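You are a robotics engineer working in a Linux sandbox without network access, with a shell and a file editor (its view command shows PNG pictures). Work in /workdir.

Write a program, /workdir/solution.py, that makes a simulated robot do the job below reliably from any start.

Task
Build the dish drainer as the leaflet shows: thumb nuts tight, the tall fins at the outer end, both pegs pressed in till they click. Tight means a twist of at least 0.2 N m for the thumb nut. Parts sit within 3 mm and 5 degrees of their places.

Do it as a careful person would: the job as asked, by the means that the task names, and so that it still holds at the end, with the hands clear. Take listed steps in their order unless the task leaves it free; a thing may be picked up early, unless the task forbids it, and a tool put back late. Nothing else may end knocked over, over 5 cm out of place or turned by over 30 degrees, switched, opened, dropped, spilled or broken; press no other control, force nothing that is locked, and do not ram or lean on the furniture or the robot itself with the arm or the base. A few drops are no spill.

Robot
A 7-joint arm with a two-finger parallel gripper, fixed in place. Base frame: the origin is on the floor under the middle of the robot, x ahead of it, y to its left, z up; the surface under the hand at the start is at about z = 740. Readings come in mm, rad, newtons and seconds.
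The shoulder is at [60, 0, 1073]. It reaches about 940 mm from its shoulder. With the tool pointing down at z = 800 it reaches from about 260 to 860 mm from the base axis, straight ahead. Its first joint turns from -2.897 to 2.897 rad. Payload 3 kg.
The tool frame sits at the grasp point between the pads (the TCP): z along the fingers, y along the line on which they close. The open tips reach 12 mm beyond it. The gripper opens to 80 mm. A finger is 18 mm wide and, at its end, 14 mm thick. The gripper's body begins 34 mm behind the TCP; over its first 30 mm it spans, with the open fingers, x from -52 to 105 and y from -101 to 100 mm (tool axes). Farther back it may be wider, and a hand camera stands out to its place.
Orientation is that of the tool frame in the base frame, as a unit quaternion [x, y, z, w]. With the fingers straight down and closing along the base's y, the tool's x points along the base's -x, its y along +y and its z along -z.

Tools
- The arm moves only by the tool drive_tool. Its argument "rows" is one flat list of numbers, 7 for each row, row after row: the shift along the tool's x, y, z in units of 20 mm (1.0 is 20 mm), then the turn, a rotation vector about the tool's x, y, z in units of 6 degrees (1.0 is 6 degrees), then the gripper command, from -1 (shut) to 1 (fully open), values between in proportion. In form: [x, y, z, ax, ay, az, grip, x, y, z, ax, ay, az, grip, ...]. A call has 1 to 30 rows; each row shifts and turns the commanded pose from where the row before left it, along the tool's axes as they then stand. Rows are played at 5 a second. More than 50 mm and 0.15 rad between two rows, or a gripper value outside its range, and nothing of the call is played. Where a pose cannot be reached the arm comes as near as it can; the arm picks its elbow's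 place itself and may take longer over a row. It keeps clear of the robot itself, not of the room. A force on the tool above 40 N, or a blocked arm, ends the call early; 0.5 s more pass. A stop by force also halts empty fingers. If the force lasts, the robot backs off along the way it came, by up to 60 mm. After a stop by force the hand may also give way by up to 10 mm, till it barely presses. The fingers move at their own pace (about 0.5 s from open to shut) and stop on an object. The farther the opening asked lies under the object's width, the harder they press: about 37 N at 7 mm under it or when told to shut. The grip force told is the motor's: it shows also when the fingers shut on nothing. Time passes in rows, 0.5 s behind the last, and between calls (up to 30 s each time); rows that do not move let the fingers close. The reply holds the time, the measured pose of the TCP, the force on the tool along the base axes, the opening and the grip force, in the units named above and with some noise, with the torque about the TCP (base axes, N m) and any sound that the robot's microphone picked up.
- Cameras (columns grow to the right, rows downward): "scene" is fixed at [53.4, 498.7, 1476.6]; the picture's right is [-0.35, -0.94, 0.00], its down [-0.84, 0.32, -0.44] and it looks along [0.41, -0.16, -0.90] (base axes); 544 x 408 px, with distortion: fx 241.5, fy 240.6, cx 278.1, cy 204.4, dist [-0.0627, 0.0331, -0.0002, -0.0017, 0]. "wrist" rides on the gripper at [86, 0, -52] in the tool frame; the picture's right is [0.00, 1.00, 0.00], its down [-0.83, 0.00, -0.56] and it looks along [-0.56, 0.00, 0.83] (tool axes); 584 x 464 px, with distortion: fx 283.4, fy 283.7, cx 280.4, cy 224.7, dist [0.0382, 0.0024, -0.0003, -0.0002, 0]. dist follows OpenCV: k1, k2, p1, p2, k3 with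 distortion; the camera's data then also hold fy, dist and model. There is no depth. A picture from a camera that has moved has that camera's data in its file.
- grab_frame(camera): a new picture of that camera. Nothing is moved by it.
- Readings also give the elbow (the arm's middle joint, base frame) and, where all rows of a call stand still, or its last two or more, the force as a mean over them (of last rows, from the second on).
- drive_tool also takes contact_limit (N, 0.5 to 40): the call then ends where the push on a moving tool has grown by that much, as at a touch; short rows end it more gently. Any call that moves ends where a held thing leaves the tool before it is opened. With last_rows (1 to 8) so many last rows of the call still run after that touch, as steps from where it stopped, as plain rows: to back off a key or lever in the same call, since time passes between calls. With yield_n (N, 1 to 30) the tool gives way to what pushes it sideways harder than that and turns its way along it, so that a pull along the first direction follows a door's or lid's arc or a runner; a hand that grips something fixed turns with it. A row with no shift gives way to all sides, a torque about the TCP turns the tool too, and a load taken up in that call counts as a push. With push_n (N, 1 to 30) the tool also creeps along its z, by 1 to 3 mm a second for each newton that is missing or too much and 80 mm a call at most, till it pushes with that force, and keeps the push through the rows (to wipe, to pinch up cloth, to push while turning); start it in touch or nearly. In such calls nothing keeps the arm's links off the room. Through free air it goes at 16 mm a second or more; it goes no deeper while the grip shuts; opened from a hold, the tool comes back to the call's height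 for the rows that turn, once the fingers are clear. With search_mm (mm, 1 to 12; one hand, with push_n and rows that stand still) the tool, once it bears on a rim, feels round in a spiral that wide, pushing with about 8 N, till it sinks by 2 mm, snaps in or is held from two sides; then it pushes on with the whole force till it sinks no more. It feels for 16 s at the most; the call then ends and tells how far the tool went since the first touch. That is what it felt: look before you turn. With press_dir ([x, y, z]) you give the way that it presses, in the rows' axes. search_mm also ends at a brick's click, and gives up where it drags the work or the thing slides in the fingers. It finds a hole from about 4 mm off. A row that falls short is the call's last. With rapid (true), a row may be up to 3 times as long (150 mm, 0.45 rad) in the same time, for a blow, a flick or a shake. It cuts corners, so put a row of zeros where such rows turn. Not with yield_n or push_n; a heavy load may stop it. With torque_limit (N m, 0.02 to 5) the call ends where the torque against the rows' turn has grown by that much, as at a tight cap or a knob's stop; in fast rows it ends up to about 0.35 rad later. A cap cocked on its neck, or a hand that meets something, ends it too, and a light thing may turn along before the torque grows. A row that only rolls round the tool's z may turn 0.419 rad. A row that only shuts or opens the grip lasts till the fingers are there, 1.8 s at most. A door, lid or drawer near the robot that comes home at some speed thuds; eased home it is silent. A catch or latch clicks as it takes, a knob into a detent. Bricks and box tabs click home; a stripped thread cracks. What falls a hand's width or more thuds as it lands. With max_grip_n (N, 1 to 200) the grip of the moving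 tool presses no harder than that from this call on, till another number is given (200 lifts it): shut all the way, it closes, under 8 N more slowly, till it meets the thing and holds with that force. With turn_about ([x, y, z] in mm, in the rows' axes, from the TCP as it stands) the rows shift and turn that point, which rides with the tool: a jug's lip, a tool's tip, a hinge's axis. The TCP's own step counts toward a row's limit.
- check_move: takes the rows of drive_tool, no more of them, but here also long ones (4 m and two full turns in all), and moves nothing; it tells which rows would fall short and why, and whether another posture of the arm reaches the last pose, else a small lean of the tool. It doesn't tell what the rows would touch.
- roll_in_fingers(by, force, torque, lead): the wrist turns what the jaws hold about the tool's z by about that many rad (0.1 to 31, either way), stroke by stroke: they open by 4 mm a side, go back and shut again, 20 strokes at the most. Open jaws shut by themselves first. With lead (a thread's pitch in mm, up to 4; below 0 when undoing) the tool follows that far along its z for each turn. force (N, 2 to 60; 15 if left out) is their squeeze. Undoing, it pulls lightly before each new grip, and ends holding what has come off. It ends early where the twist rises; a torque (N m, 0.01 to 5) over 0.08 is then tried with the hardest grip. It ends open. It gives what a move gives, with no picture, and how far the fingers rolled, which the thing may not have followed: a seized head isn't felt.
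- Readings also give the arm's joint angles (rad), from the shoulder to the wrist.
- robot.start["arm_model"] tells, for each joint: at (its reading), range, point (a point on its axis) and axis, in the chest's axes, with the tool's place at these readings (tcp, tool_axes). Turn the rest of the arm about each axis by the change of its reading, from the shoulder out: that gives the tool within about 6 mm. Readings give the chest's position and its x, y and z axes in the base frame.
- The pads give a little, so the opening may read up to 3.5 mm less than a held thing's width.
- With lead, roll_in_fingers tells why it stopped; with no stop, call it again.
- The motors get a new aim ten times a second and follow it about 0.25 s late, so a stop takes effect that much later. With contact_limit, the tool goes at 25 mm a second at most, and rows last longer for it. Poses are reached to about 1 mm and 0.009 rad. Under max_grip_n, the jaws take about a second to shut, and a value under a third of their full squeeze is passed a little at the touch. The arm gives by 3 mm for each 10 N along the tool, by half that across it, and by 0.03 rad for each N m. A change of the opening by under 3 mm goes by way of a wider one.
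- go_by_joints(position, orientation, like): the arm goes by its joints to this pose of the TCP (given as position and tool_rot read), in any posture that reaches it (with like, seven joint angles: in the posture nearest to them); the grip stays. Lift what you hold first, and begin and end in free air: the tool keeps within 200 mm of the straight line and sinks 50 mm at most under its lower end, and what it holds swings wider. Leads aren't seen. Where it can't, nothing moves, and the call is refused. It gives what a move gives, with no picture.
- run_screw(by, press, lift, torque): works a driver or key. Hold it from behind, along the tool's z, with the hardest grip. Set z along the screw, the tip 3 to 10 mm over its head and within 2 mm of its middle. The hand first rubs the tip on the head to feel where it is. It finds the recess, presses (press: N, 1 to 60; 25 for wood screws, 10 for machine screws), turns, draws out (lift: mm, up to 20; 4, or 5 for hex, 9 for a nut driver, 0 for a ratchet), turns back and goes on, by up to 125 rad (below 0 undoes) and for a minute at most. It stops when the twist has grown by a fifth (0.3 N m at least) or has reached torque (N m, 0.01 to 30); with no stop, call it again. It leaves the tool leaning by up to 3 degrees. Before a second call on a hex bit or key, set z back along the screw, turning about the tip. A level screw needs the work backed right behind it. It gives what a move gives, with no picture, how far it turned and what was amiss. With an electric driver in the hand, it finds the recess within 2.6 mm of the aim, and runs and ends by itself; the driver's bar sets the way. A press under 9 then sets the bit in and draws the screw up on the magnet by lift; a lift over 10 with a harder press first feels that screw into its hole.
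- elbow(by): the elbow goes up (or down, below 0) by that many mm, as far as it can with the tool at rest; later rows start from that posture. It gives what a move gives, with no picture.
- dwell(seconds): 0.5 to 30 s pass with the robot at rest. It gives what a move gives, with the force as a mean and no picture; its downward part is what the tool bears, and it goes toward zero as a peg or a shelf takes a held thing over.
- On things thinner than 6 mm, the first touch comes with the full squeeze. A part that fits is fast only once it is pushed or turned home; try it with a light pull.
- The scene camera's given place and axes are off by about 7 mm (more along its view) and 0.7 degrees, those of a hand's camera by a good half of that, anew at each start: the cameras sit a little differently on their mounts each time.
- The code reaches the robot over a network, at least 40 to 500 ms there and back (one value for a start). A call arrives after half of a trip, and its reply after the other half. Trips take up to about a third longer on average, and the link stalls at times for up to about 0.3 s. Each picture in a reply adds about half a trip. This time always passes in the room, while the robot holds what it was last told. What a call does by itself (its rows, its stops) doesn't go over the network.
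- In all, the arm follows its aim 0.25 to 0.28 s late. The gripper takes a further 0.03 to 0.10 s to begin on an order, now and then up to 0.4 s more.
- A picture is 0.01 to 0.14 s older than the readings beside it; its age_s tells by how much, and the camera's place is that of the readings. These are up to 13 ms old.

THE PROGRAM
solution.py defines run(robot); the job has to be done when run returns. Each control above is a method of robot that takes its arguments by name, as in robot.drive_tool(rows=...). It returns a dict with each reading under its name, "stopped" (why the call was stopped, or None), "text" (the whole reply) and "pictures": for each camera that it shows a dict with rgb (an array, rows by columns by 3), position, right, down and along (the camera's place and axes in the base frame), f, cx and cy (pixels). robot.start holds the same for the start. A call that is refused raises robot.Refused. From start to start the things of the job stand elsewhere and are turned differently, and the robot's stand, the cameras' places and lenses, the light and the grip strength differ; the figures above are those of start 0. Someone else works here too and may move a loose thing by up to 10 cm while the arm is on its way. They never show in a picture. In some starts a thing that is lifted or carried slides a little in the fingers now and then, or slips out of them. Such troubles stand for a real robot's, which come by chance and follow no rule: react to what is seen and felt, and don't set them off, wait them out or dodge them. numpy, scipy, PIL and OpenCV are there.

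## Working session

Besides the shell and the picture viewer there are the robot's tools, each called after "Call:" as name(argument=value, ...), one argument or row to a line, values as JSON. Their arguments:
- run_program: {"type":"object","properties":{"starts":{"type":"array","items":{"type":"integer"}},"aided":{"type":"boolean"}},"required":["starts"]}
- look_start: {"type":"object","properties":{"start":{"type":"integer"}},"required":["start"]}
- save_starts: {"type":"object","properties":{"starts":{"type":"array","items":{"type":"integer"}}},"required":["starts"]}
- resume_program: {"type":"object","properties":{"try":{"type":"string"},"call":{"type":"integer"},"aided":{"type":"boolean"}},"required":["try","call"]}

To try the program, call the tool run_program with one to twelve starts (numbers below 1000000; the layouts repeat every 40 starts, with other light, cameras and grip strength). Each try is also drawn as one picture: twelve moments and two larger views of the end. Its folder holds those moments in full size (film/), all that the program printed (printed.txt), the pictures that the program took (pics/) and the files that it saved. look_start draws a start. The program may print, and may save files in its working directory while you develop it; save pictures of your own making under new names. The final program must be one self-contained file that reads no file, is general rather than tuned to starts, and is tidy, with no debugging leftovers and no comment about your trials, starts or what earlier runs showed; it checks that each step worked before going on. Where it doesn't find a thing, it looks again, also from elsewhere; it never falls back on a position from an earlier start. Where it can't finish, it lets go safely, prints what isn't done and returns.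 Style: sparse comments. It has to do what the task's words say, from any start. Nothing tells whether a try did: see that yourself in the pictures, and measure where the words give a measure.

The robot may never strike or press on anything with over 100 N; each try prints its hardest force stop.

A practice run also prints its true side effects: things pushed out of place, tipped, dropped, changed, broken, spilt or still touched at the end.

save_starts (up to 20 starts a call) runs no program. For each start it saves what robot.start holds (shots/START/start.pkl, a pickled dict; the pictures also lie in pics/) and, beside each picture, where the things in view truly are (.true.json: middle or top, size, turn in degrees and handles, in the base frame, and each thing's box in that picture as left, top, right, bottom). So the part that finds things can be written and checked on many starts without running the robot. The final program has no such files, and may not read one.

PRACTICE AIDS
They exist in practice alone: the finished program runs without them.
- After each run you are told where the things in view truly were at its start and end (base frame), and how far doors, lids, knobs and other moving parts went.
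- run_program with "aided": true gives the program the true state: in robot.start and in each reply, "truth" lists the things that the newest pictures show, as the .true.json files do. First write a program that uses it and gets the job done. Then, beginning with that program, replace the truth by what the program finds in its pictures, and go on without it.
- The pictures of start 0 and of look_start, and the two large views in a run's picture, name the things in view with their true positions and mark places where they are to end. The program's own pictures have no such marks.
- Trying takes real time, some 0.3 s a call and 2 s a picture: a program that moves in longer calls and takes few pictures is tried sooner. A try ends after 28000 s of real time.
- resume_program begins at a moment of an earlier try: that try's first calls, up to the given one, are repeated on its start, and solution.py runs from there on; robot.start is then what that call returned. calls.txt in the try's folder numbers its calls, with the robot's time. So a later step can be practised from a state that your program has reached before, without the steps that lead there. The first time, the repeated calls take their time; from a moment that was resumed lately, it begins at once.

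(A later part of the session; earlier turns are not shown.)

```bash
cd /workdir; cat src/b_shapes.py; cat tmp/lib.py tmp/drop_tail.py tmp/crop.py tmp/ov.py
```

```text
class Shape:
    """Edges to look for, convex solids that hide things, and coloured points on the surface."""

    def __init__(self, colour, step=4.0):
        self.colour, self.step = colour, step
        self.points, self.tangents, self.skin = (np.zeros((0, 3)) for _ in range(3))
        self.paint = np.zeros(0, object)
        self.curves, self.solids = [], []

    def line(self, a, b, step=None):
        a, b = np.array(a, float), np.array(b, float)
        length = norm(b - a)
        count, spare = max(1, round(length / (step or self.step))), min(1.0, length / 3)
        along = spare + (length - 2 * spare) * (np.arange(count) + 0.5) / count
        self.points = np.vstack([self.points, a + np.outer(along / length, b - a)])
        self.tangents = np.vstack([self.tangents, np.tile((b - a) / length, (count, 1))])

    def loop(self, corners, z):
        for a, b in zip(corners, np.roll(corners, 1, 0)):
            self.line((*a, z), (*b, z))

    def circle(self, x, y, z, radius, count):
        self.loop(ring(x, y, radius / np.cos(np.pi / count), count), z)

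    def prism(self, corners, z0, z1, colour=None, pose=np.eye(4), step=5.0):
        sides = np.roll(corners, -1, 0) - corners
        normals = np.c_[sides[:, 1], -sides[:, 0]] / norm(sides, axis=1)[:, None]
        limits = (normals * corners).sum(1)
        planes = np.r_[np.c_[normals, 0 * limits, -limits], [[0, 0, 1, -z1], [0, 0, -1, z0]]]
        self.solids.append(planes @ inv(pose))
        rim = np.vstack([a + np.outer(spaced(0, norm(d), step)[:-1] / norm(d), d)
                         for a, d in zip(corners, sides)])
        spans = [spaced(low, high, step) for low, high in zip(corners.min(0), corners.max(0))]
        grid = np.array(list(itertools.product(*spans)))
        grid = grid[(grid @ normals.T - limits).max(1) < -1]
        layers = [(rim, z) for z in spaced(z0, z1, step)] + [(grid, z0), (grid, z1)]
        skin = np.vstack([np.c_[flat, np.full(len(flat), z)] for flat, z in layers])
        self.skin = np.vstack([self.skin, carry(pose, skin)])
        self.paint = np.r_[self.paint, [colour or self.colour] * len(skin)]
        self.low, self.high = self.skin.min(0), self.skin.max(0)
        self.middle, self.inner = (self.low + self.high) / 2, self.skin.clip(self.low + 2, self.high - 2)

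    def block(self, x0, x1, y0, y1, z0, z1, colour=None):
        self.prism(oblong(x0, x1, y0, y1), z0, z1, colour)
        self.loop(oblong(x0, x1, y0, y1), z1)

    def rod(self, x, y, radius, z0, z1, colour=None, bare=(0.0, 0.0)):
        self.prism(ring(x, y, radius - 0.1, 10), z0, z1, colour)
        self.curves.append((ring(x, y, radius, 60), spaced(z0 + bare[0], z1 - bare[1], self.step), frame()))

    def edges(self, eye):
        """Edge points and their directions, with the outlines of curved faces as seen from the eye."""
        points, tangents = [self.points], [self.tangents]
        for profile, heights, pose in self.curves:
            rays = (profile - (eye @ pose[:3, :3])[:2]) @ (1, 1j)
            bearing = np.angle(rays / (rays.mean() + 1e-9))
            for end in (bearing.argmin(), bearing.argmax()) if np.ptp(bearing) < 2.8 else ():
                points.append(carry(pose, np.c_[np.tile(profile[end], (len(heights), 1)), heights]))
                tangents.append(np.tile(pose[:3, 2], (len(heights), 1)))
        return np.vstack(points), np.vstack(tangents)

    def hides(self, points, eye, grow):
        rays, middle = eye - points, self.middle
        along = np.clip(((middle - points) * rays).sum(1) / (rays * rays).sum(1), 0, 1)
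        miss = norm(points + along[:, None] * rays - middle, axis=1)
        near = np.flatnonzero(miss < norm(self.high - middle) + 3)
        hidden = np.zeros(len(points), bool)
        for planes in self.solids if len(near) else []:
            rate = rays[near] @ planes[:, :3].T
            rate[rate == 0] = 1e-9
            cut = (grow - planes[:, 3] - points[near] @ planes[:, :3].T) / rate
            enter = np.where(rate < 0, cut, 0).max(1)
            hidden[near] |= np.maximum(enter, 0) < np.minimum(np.where(rate > 0, cut, 1).min(1), 1)
        return hidden


def slab_shape():
    shape = Shape('pale', 5.0)
    shape.block(-195, 195, -80, 80, -SLAB_THICKNESS, 0)
    for x, y in STUDS:
        shape.rod(x, y, 3.0, 0, STUD_HEIGHT, 'any', bare=(6, 4))
    for x, y in SOCKETS:
        shape.circle(x, y, 0, 8.2, 16)
    x, y = FRAME
    for a, b in ((51, 30), (55.8, 34.8)):
        shape.loop(oblong(x - a, x + a, y - b, y + b), 9)
    for side in (-1, 1):
        shape.prism(oblong(-2.4, 2.4, -34.8, 34.8) + (x + 53.4 * side, y), 0, 9, 'grey')
        shape.prism(oblong(-51, 51, -2.4, 2.4) + (x, y + 32.4 * side), 0, 9, 'grey')
    return shape


def rail_shape():
    shape = Shape('wood')
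    floor = 12.2
    cuts = [-115.5] + [x + side for x in NOTCHES for side in (-5.5, 5.5)] + [115.5]
    shape.prism(oblong(-115.5, 115.5, -10, 10), 0, floor)
    shape.loop(oblong(-115.5, 115.5, -10, 10), 0)
    for x0, x1 in zip(cuts[::2], cuts[1::2]):
        shape.block(x0, x1, -10, 10, floor, RAIL_HEIGHT)
    for y in (-10, 10):
        for x0, x1 in zip(cuts[1::2], cuts[2::2]):
            shape.line((x0, y, floor), (x1, y, floor))
        for x in cuts:
            shape.line((x, y, floor * (abs(x) < 100)), (x, y, RAIL_HEIGHT))
    for x, z in itertools.product(HOLES, (0, RAIL_HEIGHT)):
        shape.circle(x, 0, z, 3.2, 10)
    return shape


def nut_shape():
    shape = Shape('teal')
    for z, radius, count in ((15.8, 12.2, 24), (15.8, 3.1, 10), (5, 12.2, 24), (0, 7.9, 16), (0, 3.1, 10)):
        shape.circle(0, 0, z, radius, count)
    shape.rod(0, 0, 12.3, 5, 15.8, bare=(2, 2))
    shape.rod(0, 0, 7.9, 0, 5, bare=(1, 1))
    return shape


def fin_shape(height):
    shape = Shape('wood')
    arch = ring(0, 0, 1, 192)[:97] * (66, 30) + (0, height - 30)
    foot = [(-66, 0)] + [(y + dy, z) for y in RAIL_SIDES for dy, z in
                         ((-10.8, 0), (-10.8, 10.6), (10.8, 10.6), (10.8, 0))] + [(66, 0)]
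    outline = np.vstack([arch[::4], foot])
    for x in (-5, 5):
        for a, b in zip(outline, np.roll(outline, 1, 0)):
            shape.line((x, *a), (x, *b))
    for y in (-66, 66):
        shape.line((-5, y, 0), (5, y, 0), step=1.2)
    upright = frame(yaw=90, roll=90)
    shape.curves.append((np.vstack([arch, (-66, 0), (66, 0)]), np.linspace(-4, 4, 7), upright))
    shape.prism(np.vstack([arch[::8], (-66, 10.6), (66, 10.6)]), -5, 5, pose=upright)
    for y0, y1 in ((-66, -55.8), (-34.2, 34.2), (55.8, 66)):
        shape.prism(oblong(-5, 5, y0, y1), 0, 10.6)
    return shape


def holder_shape():
    shape = Shape('grey')
    for side in (-1, 1):
        for inset, z in ((0, 82), (3, 82), (0, 0)):
            shape.line((-43, side * (29 - inset), z), (43, side * (29 - inset), z))
            shape.line((side * (50 - inset), -22, z), (side * (50 - inset), 22, z))
        shape.prism(oblong(-47, 47, -1.5, 1.5) + (0, side * 27.5), 0, 82)
        shape.prism(oblong(-1.5, 1.5, -26, 26) + (side * 48.5, 0), 0, 82)
    shape.prism(oblong(-47, 47, -26, 26), 0, 3, step=8.0)
    corners = np.vstack([ring(x, y, 7, 32) for x, y in oblong(-43, 43, -22, 22)])
    shape.curves.append((corners, spaced(4, 78, 5), frame()))
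    return shape


def divider_shape():
    shape = Shape('teal')
    corners = oblong(-2.5, 2.5, -25, 25)
    shape.prism(corners, 0, 102)
    for z in (0, 102):
        for side in (-1, 1):
            shape.line((2.5 * side, -25, z), (2.5 * side, 25, z))
            shape.line((-2.5, 25 * side, z), (2.5, 25 * side, z), step=1.0)
    for corner in corners:
        shape.line((*corner, 0), (*corner, 102))
    return shape


def peg_shape():
    shape = Shape('wood')
    shape.rod(0, 0, 4.2, 0, 12, 'any', bare=(2, 2))
    shape.rod(0, 0, 7.5, 12, 104.4, bare=(4, 4))
    shape.rod(0, 0, 8.47, 104.4, 119, 'teal', bare=(2, 3))
    shape.prism(ring(0, 0, 3.5, 10), 119, 124.2, 'teal')
    for z, radius in ((0, 4.2), (12, 7.5), (104.4, 8.47)):
        shape.circle(0, 0, z, radius, 16)
    return shape


def rack_shape():
    shape = Shape('wood', 5.0)
    shape.block(-110, 110, -68, 68, 0, 8)
    for x in np.arange(-3, 4) * 34.0:
        shape.prism(oblong(max(x - 11, -110), min(x + 11, 110), -20, 20), 8, 24)
    return shape


def stand_shape():
    shape = Shape('wood', 5.0)
    shape.block(-85, 85, -32, 32, 0, 18)
    for x in (-63, -49):
        shape.block(x - 3.5, x + 3.5, -25, 25, 18, 36)
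    for x in STAND_HOLES:
        shape.circle(x, 0, 18, 5.6, 16)
    return shape


LEAFLET = frame(z=4, pitch=30)


def leaflet_shape():
    shape = Shape('pale', 8.0)
    corners = carry(LEAFLET, [(0, -211, 0), (0, 211, 0), (0, 211, 302), (0, -211, 302)])
    for a, b in zip(corners, np.roll(corners, 1, 0)):
        shape.line(a, b)
    shape.prism(oblong(0, 4, -211, 211), 0, 302, pose=LEAFLET, step=9.0)
    return shape


SHAPES = {'slab': slab_shape(), 'rail': rail_shape(), 'nut': nut_shape(),
          'holder': holder_shape(), 'divider': divider_shape(), 'peg': peg_shape(),
          'rack': rack_shape(), 'stand': stand_shape(), 'leaflet': leaflet_shape(),
          **{kind: fin_shape(height) for kind, height in FIN_HEIGHTS.items()}}


ROUND = ('nut', 'peg')
# Pitch and roll of the ways in which each part can lie.
RESTS = {kind: [(0, 0), (90, 0), (-90, 0)] for kind in STOCK}
RESTS['nut'] += [(180, 0)]
RESTS['rail'] = RESTS['holder'] = RESTS['nut'] + [(0, 90), (0, -90)]
# How far above its seat a part first meets the drainer.
ENGAGE = {'rail': 33, 'nut': 11, 'tall fin': 21, 'short fin': 21, 'holder': 9, 'divider': 79, 'peg': 11.4}


def resting(kind, pitch=0.0, roll=0.0, lift=0.0):
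    pose = frame(pitch=pitch, roll=roll)
    skin = carry(pose, SHAPES[kind].skin)
    return shifted(pose, (*-(skin.min(0) + skin.max(0))[:2] / 2, lift - skin[:, 2].min()))


@functools.lru_cache(None)
def twins(kind):
    """The turns that leave a part looking the same."""
    turns = [frame(yaw=yaw) for yaw in range(0, 360, 15 if kind in ROUND else 180)]
    return turns + [turn @ frame(z=102, roll=180) for turn in turns if kind == 'divider']


FLARE = 0.48


def finger_shape(width):
    """Both fingers in the tool frame: straight tips, flaring out further back."""
    shape = Shape('any')
    for yaw in (0, 180):
        pose = frame(yaw=yaw) @ frame(y=width / 2, yaw=90, roll=90)
        shape.prism(oblong(0, 15, -7, 12), -10, 10, pose=pose, step=30)
        shape.prism(np.array([(8, -50), (35, -50), (15, -7), (3, -7)]), -11, 11, pose=pose, step=30)
    return shape


BODY_BOXES = np.array([[(-24, -101, -50), (24, 101, -34)], [(-32, -102, -105), (32, 102, -50)],
                       [(70, -22, -85), (113, 22, -44)], [(30, -22, -115), (95, 22, -70)],
                       [(-56, -22, -105), (-30, 22, -49)], [(-56, -56, -260), (56, 56, -100)]])


class Part:
    def __init__(self, kind, pose):
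        self.kind, self.shape, self.pose = kind, SHAPES[kind], pose
        self.seat, self.stray = None, False

    @property
    def middle(self):
        return carry(self.pose, self.shape.middle)

    @property
    def skin(self):
        return carry(self.pose, self.shape.skin)


import glob,pickle,time,sys,os
_src=''.join(open(f).read() for f in sorted(glob.glob('/workdir/src/[a-w]_*.py')))
open('/workdir/tmp/_all.py','w').write(_src)
exec(compile(_src,'/workdir/tmp/_all.py','exec'))
np.set_printoptions(suppress=True,precision=2,linewidth=200)
def note(*a): print(*a) if 'QUIET' not in os.environ else 0
exec(open('/workdir/src/x_common.py').read())
def load(f):
    o=pickle.load(open(f,'rb')); v=View(o['pictures']['wrist'],o['grip_width']); v.o=o; return v
STARTS=(0,1,3,4,8,10,12,22,24,30,32,38)
def survey(s): return [load(f'/workdir/runs/009_start{s}/{n}.pkl') for n in 'v0 v1 v2 v3 v4 v5 c0 c1 c2 c3'.split()]
def truths(views):
    seen={}
    for v in views:
        for t in v.o.get('truth',[]): seen[(t['name'],tuple(t['centre']))]=t
    return list(seen.values())
GT=pickle.load(open('/workdir/tmp/gt.pkl','rb'))
def gt_scene(s):
    sc=Scene(); sc.mount=GT[s][0].copy(); sc.parts=[Part(k,p) for k,p in GT[s][1]]; sc.table=sc.of('slab')[0].pose[2,3]-17; return sc
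# practice only: lets parts go on purpose, to exercise the recovery
RNG=np.random.default_rng(); DROP={'left':None,'armed':False}
P={'rail':0,'nut':0,'tall fin':0.25,'short fin':0.25,'holder':0.5,'divider':0.7,'peg':0.6}
_play=Arm.play
def play(self,rows,**o):
    if DROP['left'] is not None and self.opening==0 and np.any(rows):
        k=DROP['left']
        if k<len(rows):
            DROP['left']=None
            if k: _play(self,rows[:k],**o)
            if RNG.random()<0.7:
                a=RNG.uniform(0,6.3); self.aim=self.pose; DROP['left']=None
                if self.aim[2,3]<900: self.rise(25)
                self.go(self.aim@twist([0,0,0,25*np.cos(a),25*np.sin(a),0]))
            self.opening=min(80,self.width+14); _play(self,[np.zeros(6)]); note('  DROPPED',self.pose[:3,3].round())
            self.opening=0; _play(self,[np.zeros(6)]*3)
            self.stopped='the held thing left the tool'; self.aim=self.pose
            return False
        DROP['left']=k-len(rows)-3
        if DROP['left']<0: DROP['left']=0
    return _play(self,rows,**o)
Arm.play=play
_pick=Hand.pick
def pick(self,part,grip):
    _j=self.arm.jaws
    def jaws(opening,squeeze=200):
        _j(opening,squeeze)
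        if opening==0 and DROP['armed']: DROP['armed']=False; DROP['left']=int(RNG.integers(5,22))
    self.arm.jaws=jaws
    try: _pick(self,part,grip)
    finally: self.arm.jaws=_j
Hand.pick=pick
_look2=Hand.look
def look(self):
    DROP['left']=None if self.held else DROP['left']
    return _look2(self)
Hand.look=look
Job.screw=lambda self,nut: None
_check=Job.check
Job.check=lambda self,part,views: True if part.kind=='nut' else _check(self,part,views)
def _run(robot):
    robot=Spy(robot); job=Job(robot); job.survey()
    for kind,seat in STEPS:
        if SPY.last['time_s']>1100: break
        if kind=='nut': continue
        DROP['armed']=RNG.random()<P[kind]; DROP['left']=None; t=SPY.last['time_s']
        try: job.install(kind,seat)
        except Failed as e:
            note('FAILED',kind,e); print('FAILED',kind,e); job.give_up()
            lost=[p for p in job.scene.loose(kind) if p.stray]
            for p in lost: p.kind='x'
            STOCK[kind]=len(job.scene.of(kind))
            if kind=='rail': break
__name__='x'; exec(open('/workdir/tmp/ov.py').read())
# crop.py half cols run:pic ... : raw crops around the last part
half,cols=float(sys.argv[1]),int(sys.argv[2]); ims=[]; S=300
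for a in sys.argv[3:]:
    r,*ns=a.split(':'); d=glob.glob('/workdir/runs/'+r[:3]+'_start'+r[3:])[0]
    for n in ns:
        v=load(f'{d}/p{int(n):04d}.pkl'); sc=scene_of(v); p=sc.parts[-1]
        cam=inv(v.tool@sc.mount); c=v.pixels(carry(cam,p.middle)); h=283*half/norm(carry(cam,p.middle)); k=S/2/h
        im=cv2.warpAffine(v.rgb[:,:,::-1].astype(np.uint8),np.float32([[k,0,k*(h-c[0])],[0,k,k*(h-c[1])]]),(S,S),flags=cv2.INTER_CUBIC)[::-1,::-1].copy()
        cv2.putText(im,f'{r}:{n}',(3,16),0,0.5,(0,0,255),2); ims.append(im)
while len(ims)%cols: ims.append(np.zeros_like(ims[0]))
cv2.imwrite('/workdir/tmp/o1.png',np.vstack([np.hstack(ims[i:i+cols]) for i in range(0,len(ims),cols)]))
exec(open('/workdir/tmp/lib.py').read())
# ov.py out cols scale files...
def scene_of(v):
    sc=Scene(); sc.mount=v.o['mount']
    for k,p,s in v.o['parts']:
        if k!="x": q=Part(k,p); q.seat=s; sc.parts.append(q)
    sc.table=sc.of('slab')[0].pose[2,3]-17 if sc.of('slab') else 740
    return sc
if __name__=='__main__':
    out,cols,k=sys.argv[1],int(sys.argv[2]),float(sys.argv[3]); ims=[]
    for f in sys.argv[4:]:
        v=load(f); im=cv2.resize(overlay(scene_of(v),v,[] if 'RAW' in os.environ else None),None,fx=k/2,fy=k/2,interpolation=cv2.INTER_AREA)
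        cv2.putText(im,f.split('/')[-1][:-4],(3,16),0,0.55,(0,0,255),2); ims.append(im)
    while len(ims)%cols: ims.append(np.zeros_like(ims[0]))
    cv2.imwrite(out,np.vstack([np.hstack(ims[i:i+cols]) for i in range(0,len(ims),cols)]))
```

```bash
cd /workdir; ls runs | tail -14; for s in 94 96 98 99; do echo == $s; tail -60 runs/026_start$s/log.txt | cut -c1-150 | head -45; done
```

```text
024_start90
024_start91
026_start100
026_start101
026_start80
026_start87
026_start92
026_start93
026_start94
026_start95
026_start96
026_start97
026_start98
026_start99
== 94
 957   found stand [564.6 153.9 758.3] 0.89
 957   found peg [588.7 151.6 808.4] 0.54
 957 pick peg [578.8 188.8 766.2] w 16.8 at [ -8.   0. 112.] tool [ 4. -2. 31.] cost 4
 964   [p0432]
 964   GONE peg [588.7 151.6 808.4]
 964   GONE stand [564.6 153.9 758.3]
 966   SETBACK something has been moved
 970   [p0435]
 973   [p0437]
 977   [p0439]
 977   found stand [564.5 153.9 758.3] 0.90
 977   found peg [588.6 151.5 808.4] 0.50
 977 pick peg [578.8 188.8 766.2] w 16.8 at [ -8.   0. 112.] tool [ 4. -2. 31.] cost 4
 984   [p0441]
 984   GONE peg [588.6 151.5 808.4]
 984   GONE stand [564.5 153.9 758.3]
 986   SETBACK something has been moved
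 990   [p0444]
 993   [p0446]
 997   [p0448]
 997   found stand [564.5 154.  758.3] 0.89
 997   found peg [588.7 151.8 808.4] 0.51
 997 pick peg [578.8 188.8 766.2] w 16.8 at [ -8.   0. 112.] tool [ 4. -2. 31.] cost 4
1004   [p0450]
1004   GONE peg [588.7 151.8 808.4]
1004   GONE stand [564.5 154.  758.3]
1006   SETBACK something has been moved
1010   [p0453]
1014   [p0455]
1017   [p0457]
1017   found stand [564.5 153.9 758.3] 0.90
1017   found peg [588.5 151.7 808.4] 0.52
1017 pick peg [578.8 188.8 766.2] w 16.8 at [ -8.   0. 112.] tool [ 4. -2. 31.] cost 4
1024   [p0459]
1024   GONE peg [588.5 151.7 808.4]
1024   GONE stand [564.5 153.9 758.3]
1026   SETBACK something has been moved
1026 FAILED peg the peg could not be put in its place
1030   [p0462]
1034   [p0464]
1037   [p0466]
1037   found stand [564.6 153.9 758.3] 0.90
1037 Traceback (most recent call last):
  File "solution.py", line 2099, in run
    try: _run(robot)
== 96
1120   [p0491]
1120   seen 0.44 [-0.  -0.5 -0.   0.  -0.   0. ]
1125   width 16.4 [ 1.  -2.2  2.5] [ 0.5  0.4 -1.7  0.3 -0.3 -0.1] None
1128   to slab [543. 295. 750.] up [0. 0. 1.] tool [25.  0. -0.]
1131   [p0497]
1131   in hand 0.46 [-0.2 -0.1 -0.1  0.3 -0.2  0. ]
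1131   in hand 0.44 [  9.1  -0.   -7.2   0.  -11.   -0. ]
1131   slab [-0.2 -0.7  0.1] 0.83 174
1138   down [0.1 0.  5.9] [ 0.9 -0.2  0.4] in row 7: the force on the tool 
1139   down [-0.   0.1  5.9] [0.7 0.2 0.6] in row 3: the force on the tool 
1144   down [-0.8  0.8  5.6] [-0.3 -0.4  1.4] in row 7: the force on the tool 
1148   down [-0.3  0.   5.4] [ 0.  -0.1  0.6] in row 7: the force on the tool 
1152   down [0.5 0.5 5.1] [0.2 0.4 1.6] in row 8: the force on the tool 
1157   down [-1.8 -0.2  5.2] [ 0.7 -0.3  0.8] in row 7: the force on the tool 
1162   down [ 1.9 -0.3  4.8] [0.6 0.7 0. ] in row 7: the force on the tool 
1166   down [-0.6  1.5  4.6] [ 0.5 -0.9  0.9] in row 8: the force on the tool 
1170   down [-0.9 -1.9  4.5] [-0.1 -0.4  1.1] in row 7: the force on the tool 
1175   down [1.5 0.9 4.5] [0.1 0.3 0.7] in row 7: the force on the tool 
1179   down [-1.5  0.6  4.3] [ 0.7 -0.5  0.1] in row 7: the force on the tool 
1183   down [ 1.2 -1.1  4.1] [ 0.4 -0.4  1. ] in row 6: the force on the tool 
1188   down [1.  1.8 3.9] [ 0.7 -0.9  0.6] in row 7: the force on the tool 
1192   down [-2.5 -0.9  3.9] [0.3 0.  1.1] in row 8: the force on the tool 
1195   [p0541]
1195   in hand 0.42 [ 0.  -0.  -0.   0.1  0.   0. ]
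1195   in hand 0.97 [-0.6  0.  -0.4 -0.  14.5  0. ]
1195   slab [ 0.1 -0.1  0. ] 0.80 175
1202   down [-0.1 -0.7  7.5] [ 0.5 -0.7  0.8] in row 5: the force on the tool 
1204   down [ 0.3 -0.   7.6] [-0.1 -0.3  1.7] in row 3: the force on the tool 
1208   down [-0.1  1.6  7.5] [ 0.2 -0.3  1. ] in row 7: the force on the tool 
1212   down [-1.  -0.6  7.5] [-0.6  0.1  1.1] in row 6: the force on the tool 
1216   down [0.7 2.6 7.4] [-0.3 -0.4  1.4] in row 6: the force on the tool 
1221   down [-1.6  0.6  7.6] [-0.3 -0.4  0.4] in row 7: the force on the tool 
1225   down [ 1.2 -0.2  7.4] [0.2 0.8 0.2] in row 7: the force on the tool 
1229   down [-0.8  0.8  7.4] [-0.3  0.1  1.1] in row 6: the force on the tool 
1233   down [-1.9 -2.   7.5] [ 0.1 -0.5  1.4] in row 7: the force on the tool 
1238   down [2.6 0.6 7.3] [ 0.3 -0.6  0.3] in row 6: the force on the tool 
1242   down [-1.3  1.2  7.6] [ 0.2 -0.1 -0.4] in row 5: the force on the tool 
1246   down [ 0.9 -2.6  7.3] [ 0.  -0.1  0.9] in row 6: the force on the tool 
1250   down [0.1 3.1 7.2] [0.5 0.9 1.1] in row 7: the force on the tool 
1255   down [-2.6 -1.2  7.3] [-0.4  0.2  1. ] in row 7: the force on the tool 
1258   [p0585]
1258   in hand 0.76 [ 0.3  0.1  0.2 -0.1  0.8  0. ]
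1258   in hand 0.97 [-4.2  0.1  3.8 -0.2  6.3  0. ]
1258   slab [-0.1  0.1  0. ] 0.87 171
1265   down [-0.1  1.  -0.3] [ 0.   0.3 -2.6] in row 11: the force on the tool
== 98
 510   press 6.4 
 511   press 7.9 
 512   press 7.7 
 513   press 11.4 
 514   press 11.4 
 516   press 10.4 
 517   HEARD snap
 517   press 10.5 snap
 522   [p0257]
 522   slab [-0.  -0.1  0.1] 0.88 105
 522   sits peg [ 0.5 -0.6  0.3 -0.1  0.3 -0. ] 0.93
 522 pick peg [619.8  66.8 808.2] w 16.8 at [  0.   0. 112.] tool [23.  0.  0.] cost 0
 526   [p0259]
 526   seen 0.77 [-0.3  0.7 -0.   0.  -0.  -0. ]
 529   [p0261]
 529   seen 0.75 [ 0.2 -0.1 -0.   0.  -0.  -0. ]
 534   width 16.0 [ 0.5 -0.6  0. ] [-0.2 -0.4 -0.5 -0.   0.1  0.1] None
 539   DROPPED [619.  67. 912.]
 541   LOST [619.   66.8 911.7] the held thing left the tool snap
 542   SETBACK the peg slipped out of the fingers
 545   [p0271]
 549   [p0273]
 552   [p0275]
 552   fallen peg [648.  93. 764.] up [-9.5  0.   3.3] 0.91 0.84
 566   [p0277]
 569   [p0279]
 573   [p0281]
 573   fallen peg [648.  93. 766.] up [-9.5  0.   3.2] 0.90 0.73
 573 pick peg [647.8  93.2 765.6] w 16.8 at [  0.   0. 112.] tool [215.  46. -38.] cost 1
 581   SETBACK there is no free way
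 581 pick peg [647.8  93.2 765.6] w 16.8 at [  0.   0. 112.] tool [215.  46. -38.] cost 1
 585   SETBACK there is no free way
 585 pick peg [647.8  93.2 765.6] w 16.8 at [  0.   0. 112.] tool [215.  46. -38.] cost 1
 589   SETBACK there is no free way
 589 pick peg [647.8  93.2 765.6] w 16.8 at [  0.   0. 112.] tool [215.  46. -38.] cost 1
 593   SETBACK there is no free way
 593 pick peg [647.8  93.2 765.6] w 16.8 at [  0.   0. 112.] tool [215.  46. -38.] cost 1
 593   SETBACK there is no free way
 593 pick peg [647.8  93.2 765.6] w 16.8 at [  0.   0. 112.] tool [215.  46. -38.] cost 1
 593   SETBACK there is no free way
 593 pick peg [647.8  93.2 765.6] w 16.8 at [  0.   0. 112.] tool [215.  46. -38.] cost 1
 593   SETBACK there is no free way
 593 pick peg [647.8  93.2 765.6] w 16.8 at [  0.   0. 112.] tool [215.  46. -38.] cost 1
 593   SETBACK there is no free way
 593 pick peg [647.8  93.2 765.6] w 16.8 at [  0.   0. 112.] tool [215.  46. -38.] cost 1
== 99
1201   touch [ 1.  -0.5  1.8] [-0.7  0.1  0.1]
1202   dragged [ 9.4 -5.4  1.7] [-0.9  0.7  5.2] None
1208   [p0488]
1213   [p0490]
1216   [p0492]
1216   fallen holder [814. 224. 768.] up [-0. 10. -0.] 0.86 1.01
1230   [p0494]
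1234   [p0496]
1237   [p0498]
1237   fallen holder [814. 224. 768.] up [-0. 10. -0.] 0.83 0.93
1246   [p0500]
1251   [p0502]
1254   [p0504]
1254 drag holder [814. 224. 768.] at [814. 224. 809.] by [-9.  5.  0.]
1267   touch [0.4 0.7 1.7] [-0.8 -0.5  0.7]
1268   dragged [-7.   5.6  1.6] [ 1.1 -0.8  6.2] None
1274   [p0512]
1279   [p0514]
1282   [p0516]
1282   fallen holder [808. 229. 768.] up [-0. 10. -0.] 0.86 1.01
1302   [p0518]
1307   [p0520]
1310   [p0522]
1310   fallen holder [808. 229. 768.] up [ 0. 10. -0.] 0.83 0.91
1321   [p0524]
1326   [p0526]
1329   [p0528]
1329 drag holder [808. 229. 768.] at [808. 229. 809.] by [ 9. -5.  0.]
1343   touch [0.1 0.3 1.8] [-0.2 -0.1  0.9]
1344   dragged [ 9.3 -4.8  1.7] [-1.4  1.1  3.9] None
1351   [p0536]
1355   [p0538]
1358   [p0540]
1358   fallen holder [813. 226. 768.] up [-0. 10. -0.] 0.86 1.01
1374   [p0542]
1379   [p0544]
1382   [p0546]
1382   fallen holder [813. 226. 768.] up [-0. 10. -0.] 0.82 0.92
1391   [p0548]
1396   [p0550]
1399   [p0552]
1399 drag holder [813. 226. 768.] at [813. 226. 809.] by [-10.   3.   0.]
1411   touch [-0.  -0.4  1.2] [0.2 0.  0.3]
1413   dragged [-8.5  2.2  1.2] [ 1.6 -0.8  5.2] None
1419   [p0560]
```

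```bash
cd /workdir; grep -n -B22 -m1 "something has been moved" runs/026_start96/log.txt | cut -c1-150; echo ....; grep -n -A12 -m2 "something has been moved" runs/026_start96/log.txt | cut -c1-150; echo == 94; grep -n -B32 -m1 "something has been moved" runs/026_start94/log.txt | cut -c1-150; echo == 87;  grep -n -B14 -A14 -m1 "no free way" runs/026_start87/log.txt | cut -c1-150; echo == 94;  grep -n -B10 -A10 -m1 "no free way" runs/026_start94/log.txt | cut -c1-150
```

```text
283- 741   found stand [697.9 106.6 758. ] 0.79
284- 741   found peg [726.2  58.3 808.1] 0.95
285- 741   found peg [704.2 129.5 808.1] 0.48
286- 751   [p0339]
287- 756   [p0341]
288- 759   [p0343]
289- 759 drag divider [754. 136. 743.] at [784. 136. 757.] by [26. 15.  0.]
290- 774   touch [-0.  -0.2  0.4] [ 0.4 -0.2  0.4]
291- 776   dragged [25.1 14.1  0.5] [-0.4 -0.6  4. ] None
292- 783   [p0351]
293- 788   [p0353]
294- 791   [p0355]
295- 791   fallen divider [777. 148. 743.] up [-10.  -0.  -0.] 0.82 0.95
296- 800   [p0357]
297- 805   [p0359]
298- 808   [p0361]
299- 808   fallen divider [778. 149. 743.] up [-10.  -0.  -0.] 0.80 0.86
300- 808 pick divider [777.6 148.5 742.5] w 50 at [-13.   0.  94.] tool [107. -23.  -7.] cost 5
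301- 818   [p0363]
302- 818   GONE peg [704.2 129.5 808.1]
303- 818   GONE peg [726.2  58.3 808.1]
304- 818   GONE stand [697.9 106.6 758. ]
305: 819   SETBACK something has been moved
....
305: 819   SETBACK something has been moved
306- 826   [p0366]
307- 829   [p0368]
308- 832   [p0370]
309- 832   found stand [697.9 106.6 758. ] 0.78
310- 832   found peg [726.1  58.5 808.1] 0.95
311- 832   found peg [704.3 129.4 808.1] 0.57
312- 832 pick divider [777.6 148.5 742.5] w 50 at [-13.   0.  94.] tool [107. -23.  -7.] cost 5
313- 839   [p0372]
314- 839   GONE peg [704.3 129.4 808.1]
315- 839   GONE peg [726.1  58.5 808.1]
316- 839   GONE stand [697.9 106.6 758. ]
317: 840   SETBACK something has been moved
318- 847   [p0375]
319- 850   [p0377]
320- 854   [p0379]
321- 854   found stand [697.9 106.7 758. ] 0.78
322- 854   found peg [726.1  58.5 808.1] 0.93
323- 854   found peg [704.2 129.4 808.1] 0.57
324- 854 pick divider [777.6 148.5 742.5] w 50 at [-13.   0.  94.] tool [107. -23.  -7.] cost 5
325- 860   [p0381]
326- 860   GONE peg [704.2 129.4 808.1]
327- 860   GONE peg [726.1  58.5 808.1]
328- 860   GONE stand [697.9 106.7 758. ]
329- 862   SETBACK something has been moved
== 94
248- 660   down [-0.   0.6 76.1] [-0.4  0.2  0.5] in row 6: the force on the tool 
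249- 672   down [ 0.3 -0.2  0.3] [ 0.  -0.7  0.4] in row 12: the force on the tool
250- 677   [p0306]
251- 677   slab [-0.   0.1  0. ] 0.97 121
252- 677   sits divider [ 0.1  0.4  0.3 -0.1  0.   0. ] 0.92
253- 677 pick peg [599.6 110.7 808.5] w 16.8 at [  0.   0. 112.] tool [18. -0.  0.] cost 0
254- 681   [p0308]
255- 681   seen 0.97 [ 0.4  0.1 -0.   0.  -0.   0. ]
256- 684   [p0310]
257- 684   seen 0.98 [-0.2 -0.  -0.   0.  -0.   0. ]
258- 689   width 16.1 [0.2 0.3 0. ] [ 0.2  0.2  0.1  0.1 -0.1 -0.1] None
259- 692   to slab [444. 352. 751.] up [0. 0. 1.] tool [19.  0. -0.]
260- 698   HEARD thud
261- 698   DROPPED [ 583.  157. 1016.]
262- 699   LOST [ 582.6  156.8 1015.8] the held thing left the tool thud
263- 700   SETBACK the peg slipped out of the fingers
264- 704   [p0321]
265- 707   [p0323]
266- 711   [p0325]
267- 711   fallen peg [579. 189. 766.] up [-9.4  0.  -3.4] 0.79 0.64
268- 722   [p0327]
269- 726   [p0329]
270- 729   [p0331]
271- 729   fallen peg [579. 189. 766.] up [-9.4  0.  -3.3] 0.78 0.66
272- 729   GONE peg [564.2 154.1 808.5]
273- 729   GONE stand [564.3 153.9 758.3]
274- 729   found stand [564.6 154.  758.3] 0.89
275- 729   found peg [588.7 151.6 808.4] 0.51
276- 729 pick peg [578.8 188.8 766.2] w 16.8 at [ -8.   0. 112.] tool [ 4. -2. 31.] cost 4
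277- 739   [p0333]
278- 739   GONE peg [588.7 151.6 808.4]
279- 739   GONE stand [564.6 154.  758.3]
280: 741   SETBACK something has been moved
== 87
156- 358   in hand 0.95 [-0.   0.2  0.  -0.  -0.1  0.1]
157- 358   in hand 0.93 [-4.4  0.1  4.1  0.   4.4  0.1]
158- 358   slab [ 0.2  0.  -0. ] 0.99 207
159- 364   down [ 0.6 -0.  -2.2] [-0.2 -0.1 -0.9] 
160- 369   [p0189]
161- 369   slab [ 0.1 -0.   0. ] 0.98 219
162- 369   sits short fin [-1.1 -1.   0.1 -0.   0.3 -0. ] 0.91
163- 369 pick holder [748.3 248.3 780.5] w 58 at [ 0.  0. 70.] tool [173.  -0.  -0.] cost 0
164- 375   [p0191]
165- 375   seen 0.72 [ 1.2  2.6 -0.  -0.  -0.   2.7]
166- 378   [p0193]
167- 378   seen 0.68 [-0.   0.2 -0.1 -0.   0.  -0.1]
168- 382   width 57.9 [0.  0.2 0.3] [-0.6  0.2 -0.6 -0.  -0.  -0.1] None
169- 385   to slab [254. 444. 757.] up [0. 0. 1.] tool [69.  0. -0.]
170: 387   SETBACK there is no free way
171- 387   to None [190. 357. 740.] up [0. 0. 1.] tool [20.  0. -0.]
172- 389   SETBACK there is no free way
173- 389   to None [190. 357. 740.] up [0. 0. 1.] tool [20.  0. -0.]
174- 391   SETBACK there is no free way
175- 391   to None [190. 357. 740.] up [0. 0. 1.] tool [20.  0. -0.]
176- 400   [p0203]
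177- 400   in hand 0.70 [ 0.   0.3  0.1 -0.   0.1 -0. ]
178- 400   in hand 0.64 [-0.2  0.1  0.6 -0.1  0.4  0.2]
179- 405   down [ 0.3 -0.1 -0.1] [0.4 0.  0.3] in row 6: the force on the tool 
180- 409 pick holder [190.  357.1 780.6] w 58 at [ 0.  0. 70.] tool [20.  0. -0.] cost 0
181- 411   [p0212]
182- 411   seen 0.73 [-0.4 -0.3 -0.1 -0.  -0.   0. ]
183- 413   [p0214]
184- 413   seen 0.79 [-0.  -0.   0.  -0.   0.  -0.2]
== 94
143- 370   seen 0.89 [-0.2  0.3  0.  -0.  -0.  -0. ]
144- 374   width 68.2 [ 0.4 -0.8  0.9] [-0.9  1.1  1.2 -0.2  0.1  0.2] None
145- 378   lifted True 68.2 [ 0.  -0.1 -0.2]
146- 378   to None [301. 202. 745.] up [-1.  0.  0.] tool [50. -0.  0.]
147- 386   [p0178]
148- 386   in hand 0.68 [-0.8  0.1 -0.4 -0.1 -0.1 -0. ]
149- 386   in hand 0.97 [-1.3  0.1 -0.5 -0.1  3.3 -0. ]
150- 393   down [-0.1  0.   1.6] [-1.2 -2.8 13.8] in row 4: the force on the tool 
151- 397 plan 1
152- 397 pick short fin [301.  232.7 745.3] w 68.4 at [-11.   0.   1.] tool [ 50. -37.  31.] cost 7
153: 411   SETBACK there is no free way
154- 411 plan 1
155- 411 pick short fin [301.  232.7 745.3] w 68.4 at [-11.   0.   1.] tool [ 50. -37.  31.] cost 7
156- 423   SETBACK there is no free way
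157- 423 plan 1
158- 423 pick short fin [301.  232.7 745.3] w 68.4 at [-11.   0.   1.] tool [ 50. -37.  31.] cost 7
159- 436   SETBACK there is no free way
160- 436 plan 1
161- 436 pick short fin [301.  232.7 745.3] w 68.4 at [-11.   0.   1.] tool [ 50. -37.  31.] cost 7
162- 451   [p0190]
163- 451   seen 0.99 [ 0.   0.5 -0.8 -0.   0.   0. ]
```

```bash
cd /workdir; python3 tmp/ov.py tmp/o1.png 3 1.0 runs/026_start96/p0366.pkl runs/026_start96/p0368.pkl runs/026_start96/p0372.pkl runs/026_start94/p0329.pkl runs/026_start94/p0331.pkl runs/026_start94/p0333.pkl; grep -n "GONE\|found" runs/026_start96/log.txt | head -40 | cut -c1-120
```

```text
13:  42   found stand [697.9 106.6 758.1] 0.69
14:  42   found divider [669.4 154.6 809.1] 0.83
15:  42   found peg [726.4  58.4 808.1] 0.92
16:  42   found peg [698.  106.8 808.2] 0.90
17:  42   found holder [820.  208.7 781.1] 0.76
18:  42   found rail [268.9 292.  751.2] 0.93
19:  42   found rail [387.7 290.6 751.1] 0.87
20:  42   found nut [207.  445.4 748. ] 0.89
21:  42   found nut [603.1  21.1 747.9] 0.87
22:  42   found nut [578.3 102.8 747.9] 0.86
23:  42   found nut [ 59.  621.7 747.9] 0.93
280: 741   GONE peg [698.  106.8 808.2]
281: 741   GONE peg [726.4  58.4 808.1]
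282: 741   GONE stand [697.9 106.6 758.1]
283: 741   found stand [697.9 106.6 758. ] 0.79
284: 741   found peg [726.2  58.3 808.1] 0.95
285: 741   found peg [704.2 129.5 808.1] 0.48
302: 818   GONE peg [704.2 129.5 808.1]
303: 818   GONE peg [726.2  58.3 808.1]
304: 818   GONE stand [697.9 106.6 758. ]
309: 832   found stand [697.9 106.6 758. ] 0.78
310: 832   found peg [726.1  58.5 808.1] 0.95
311: 832   found peg [704.3 129.4 808.1] 0.57
314: 839   GONE peg [704.3 129.4 808.1]
315: 839   GONE peg [726.1  58.5 808.1]
316: 839   GONE stand [697.9 106.6 758. ]
321: 854   found stand [697.9 106.7 758. ] 0.78
322: 854   found peg [726.1  58.5 808.1] 0.93
323: 854   found peg [704.2 129.4 808.1] 0.57
326: 860   GONE peg [704.2 129.4 808.1]
327: 860   GONE peg [726.1  58.5 808.1]
328: 860   GONE stand [697.9 106.7 758. ]
333: 875   found stand [697.9 106.6 758. ] 0.78
334: 875   found peg [726.2  58.3 808.1] 0.92
335: 875   found peg [704.4 129.4 808.1] 0.56
338: 882   GONE peg [704.4 129.4 808.1]
339: 882   GONE peg [726.2  58.3 808.1]
340: 882   GONE stand [697.9 106.6 758. ]
345: 897   found stand [697.9 106.8 757.9] 0.78
346: 897   found peg [726.1  58.6 808.1] 0.93
```

View /workdir/tmp/o1.png

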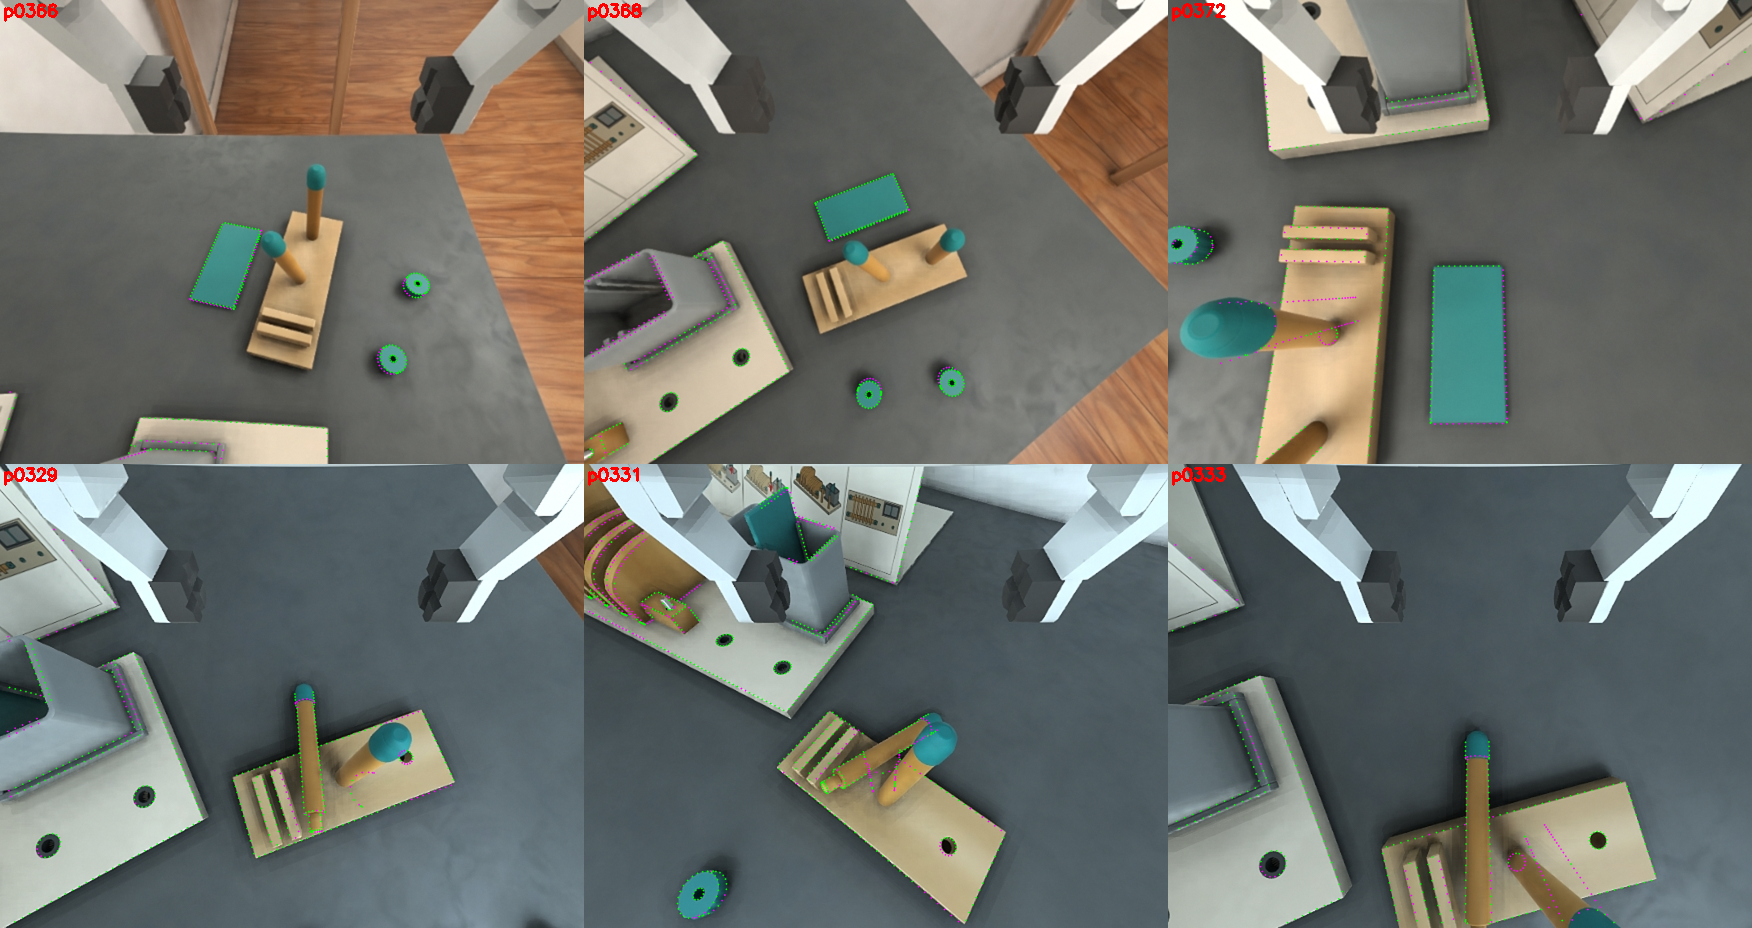

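```bash
cd /workdir; grep -n -A26 "to holder" runs/026_start101/log.txt | cut -c1-140 | head -40; python3 tmp/ov.py tmp/o1.png 3 1.0 $(ls runs/026_start101/p02[789]*.pkl | head -3) runs/026_start101/p0308.pkl runs/026_start99/p0500.pkl runs/026_start99/p0502.pkl
```

```text
240: 551   to holder [774. 395. 823.] up [0. 0. 1.] tool [ 53.  43. -33.]
241- 559   [p0280]
242- 559   in hand 0.97 [ 0.8 -0.   0.9 -0.   0.9  0.1]
243- 559   in hand 1.00 [ 0.6 -0.   0.3 -0.   3.6  0.1]
244- 559   holder [-3.6  0.  -0. ] 0.50 22
245- 564   down [ 0.6 -0.2  0.9] [ 0.1 -1.4  1.2] in row 6: the force on the tool 
246- 568 pick short fin [773.1 391.3 853.9] w 10 at [ 0. 25. 60.] tool [-39.  -0.   0.] cost 1
247- 573   [p0289]
248- 573   GONE holder [778.4 424.9 781.8]
249- 573   GONE short fin [773.1 391.3 853.9]
250- 574   SETBACK something has been moved
251- 578   [p0292]
252- 579   [p0294]
253- 582   [p0296]
254- 582   fallen short fin [811. 442. 803.] up [2.5 1.7 9.5] 0.40 0.32
255- 592   [p0298]
256- 594   [p0300]
257- 596   [p0302]
258- 596   fallen short fin [790. 430. 808.] up [7.4 1.8 6.5] 0.32 0.24
259- 602   [p0304]
260- 607   [p0306]
261- 609   [p0308]
262- 609   fallen short fin [831. 425. 794.] up [-8.1 -3.   5. ] 0.32 0.24
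263- 619   [p0310]
264- 623   [p0312]
265- 626   [p0314]
266- 636   [p0316]
```

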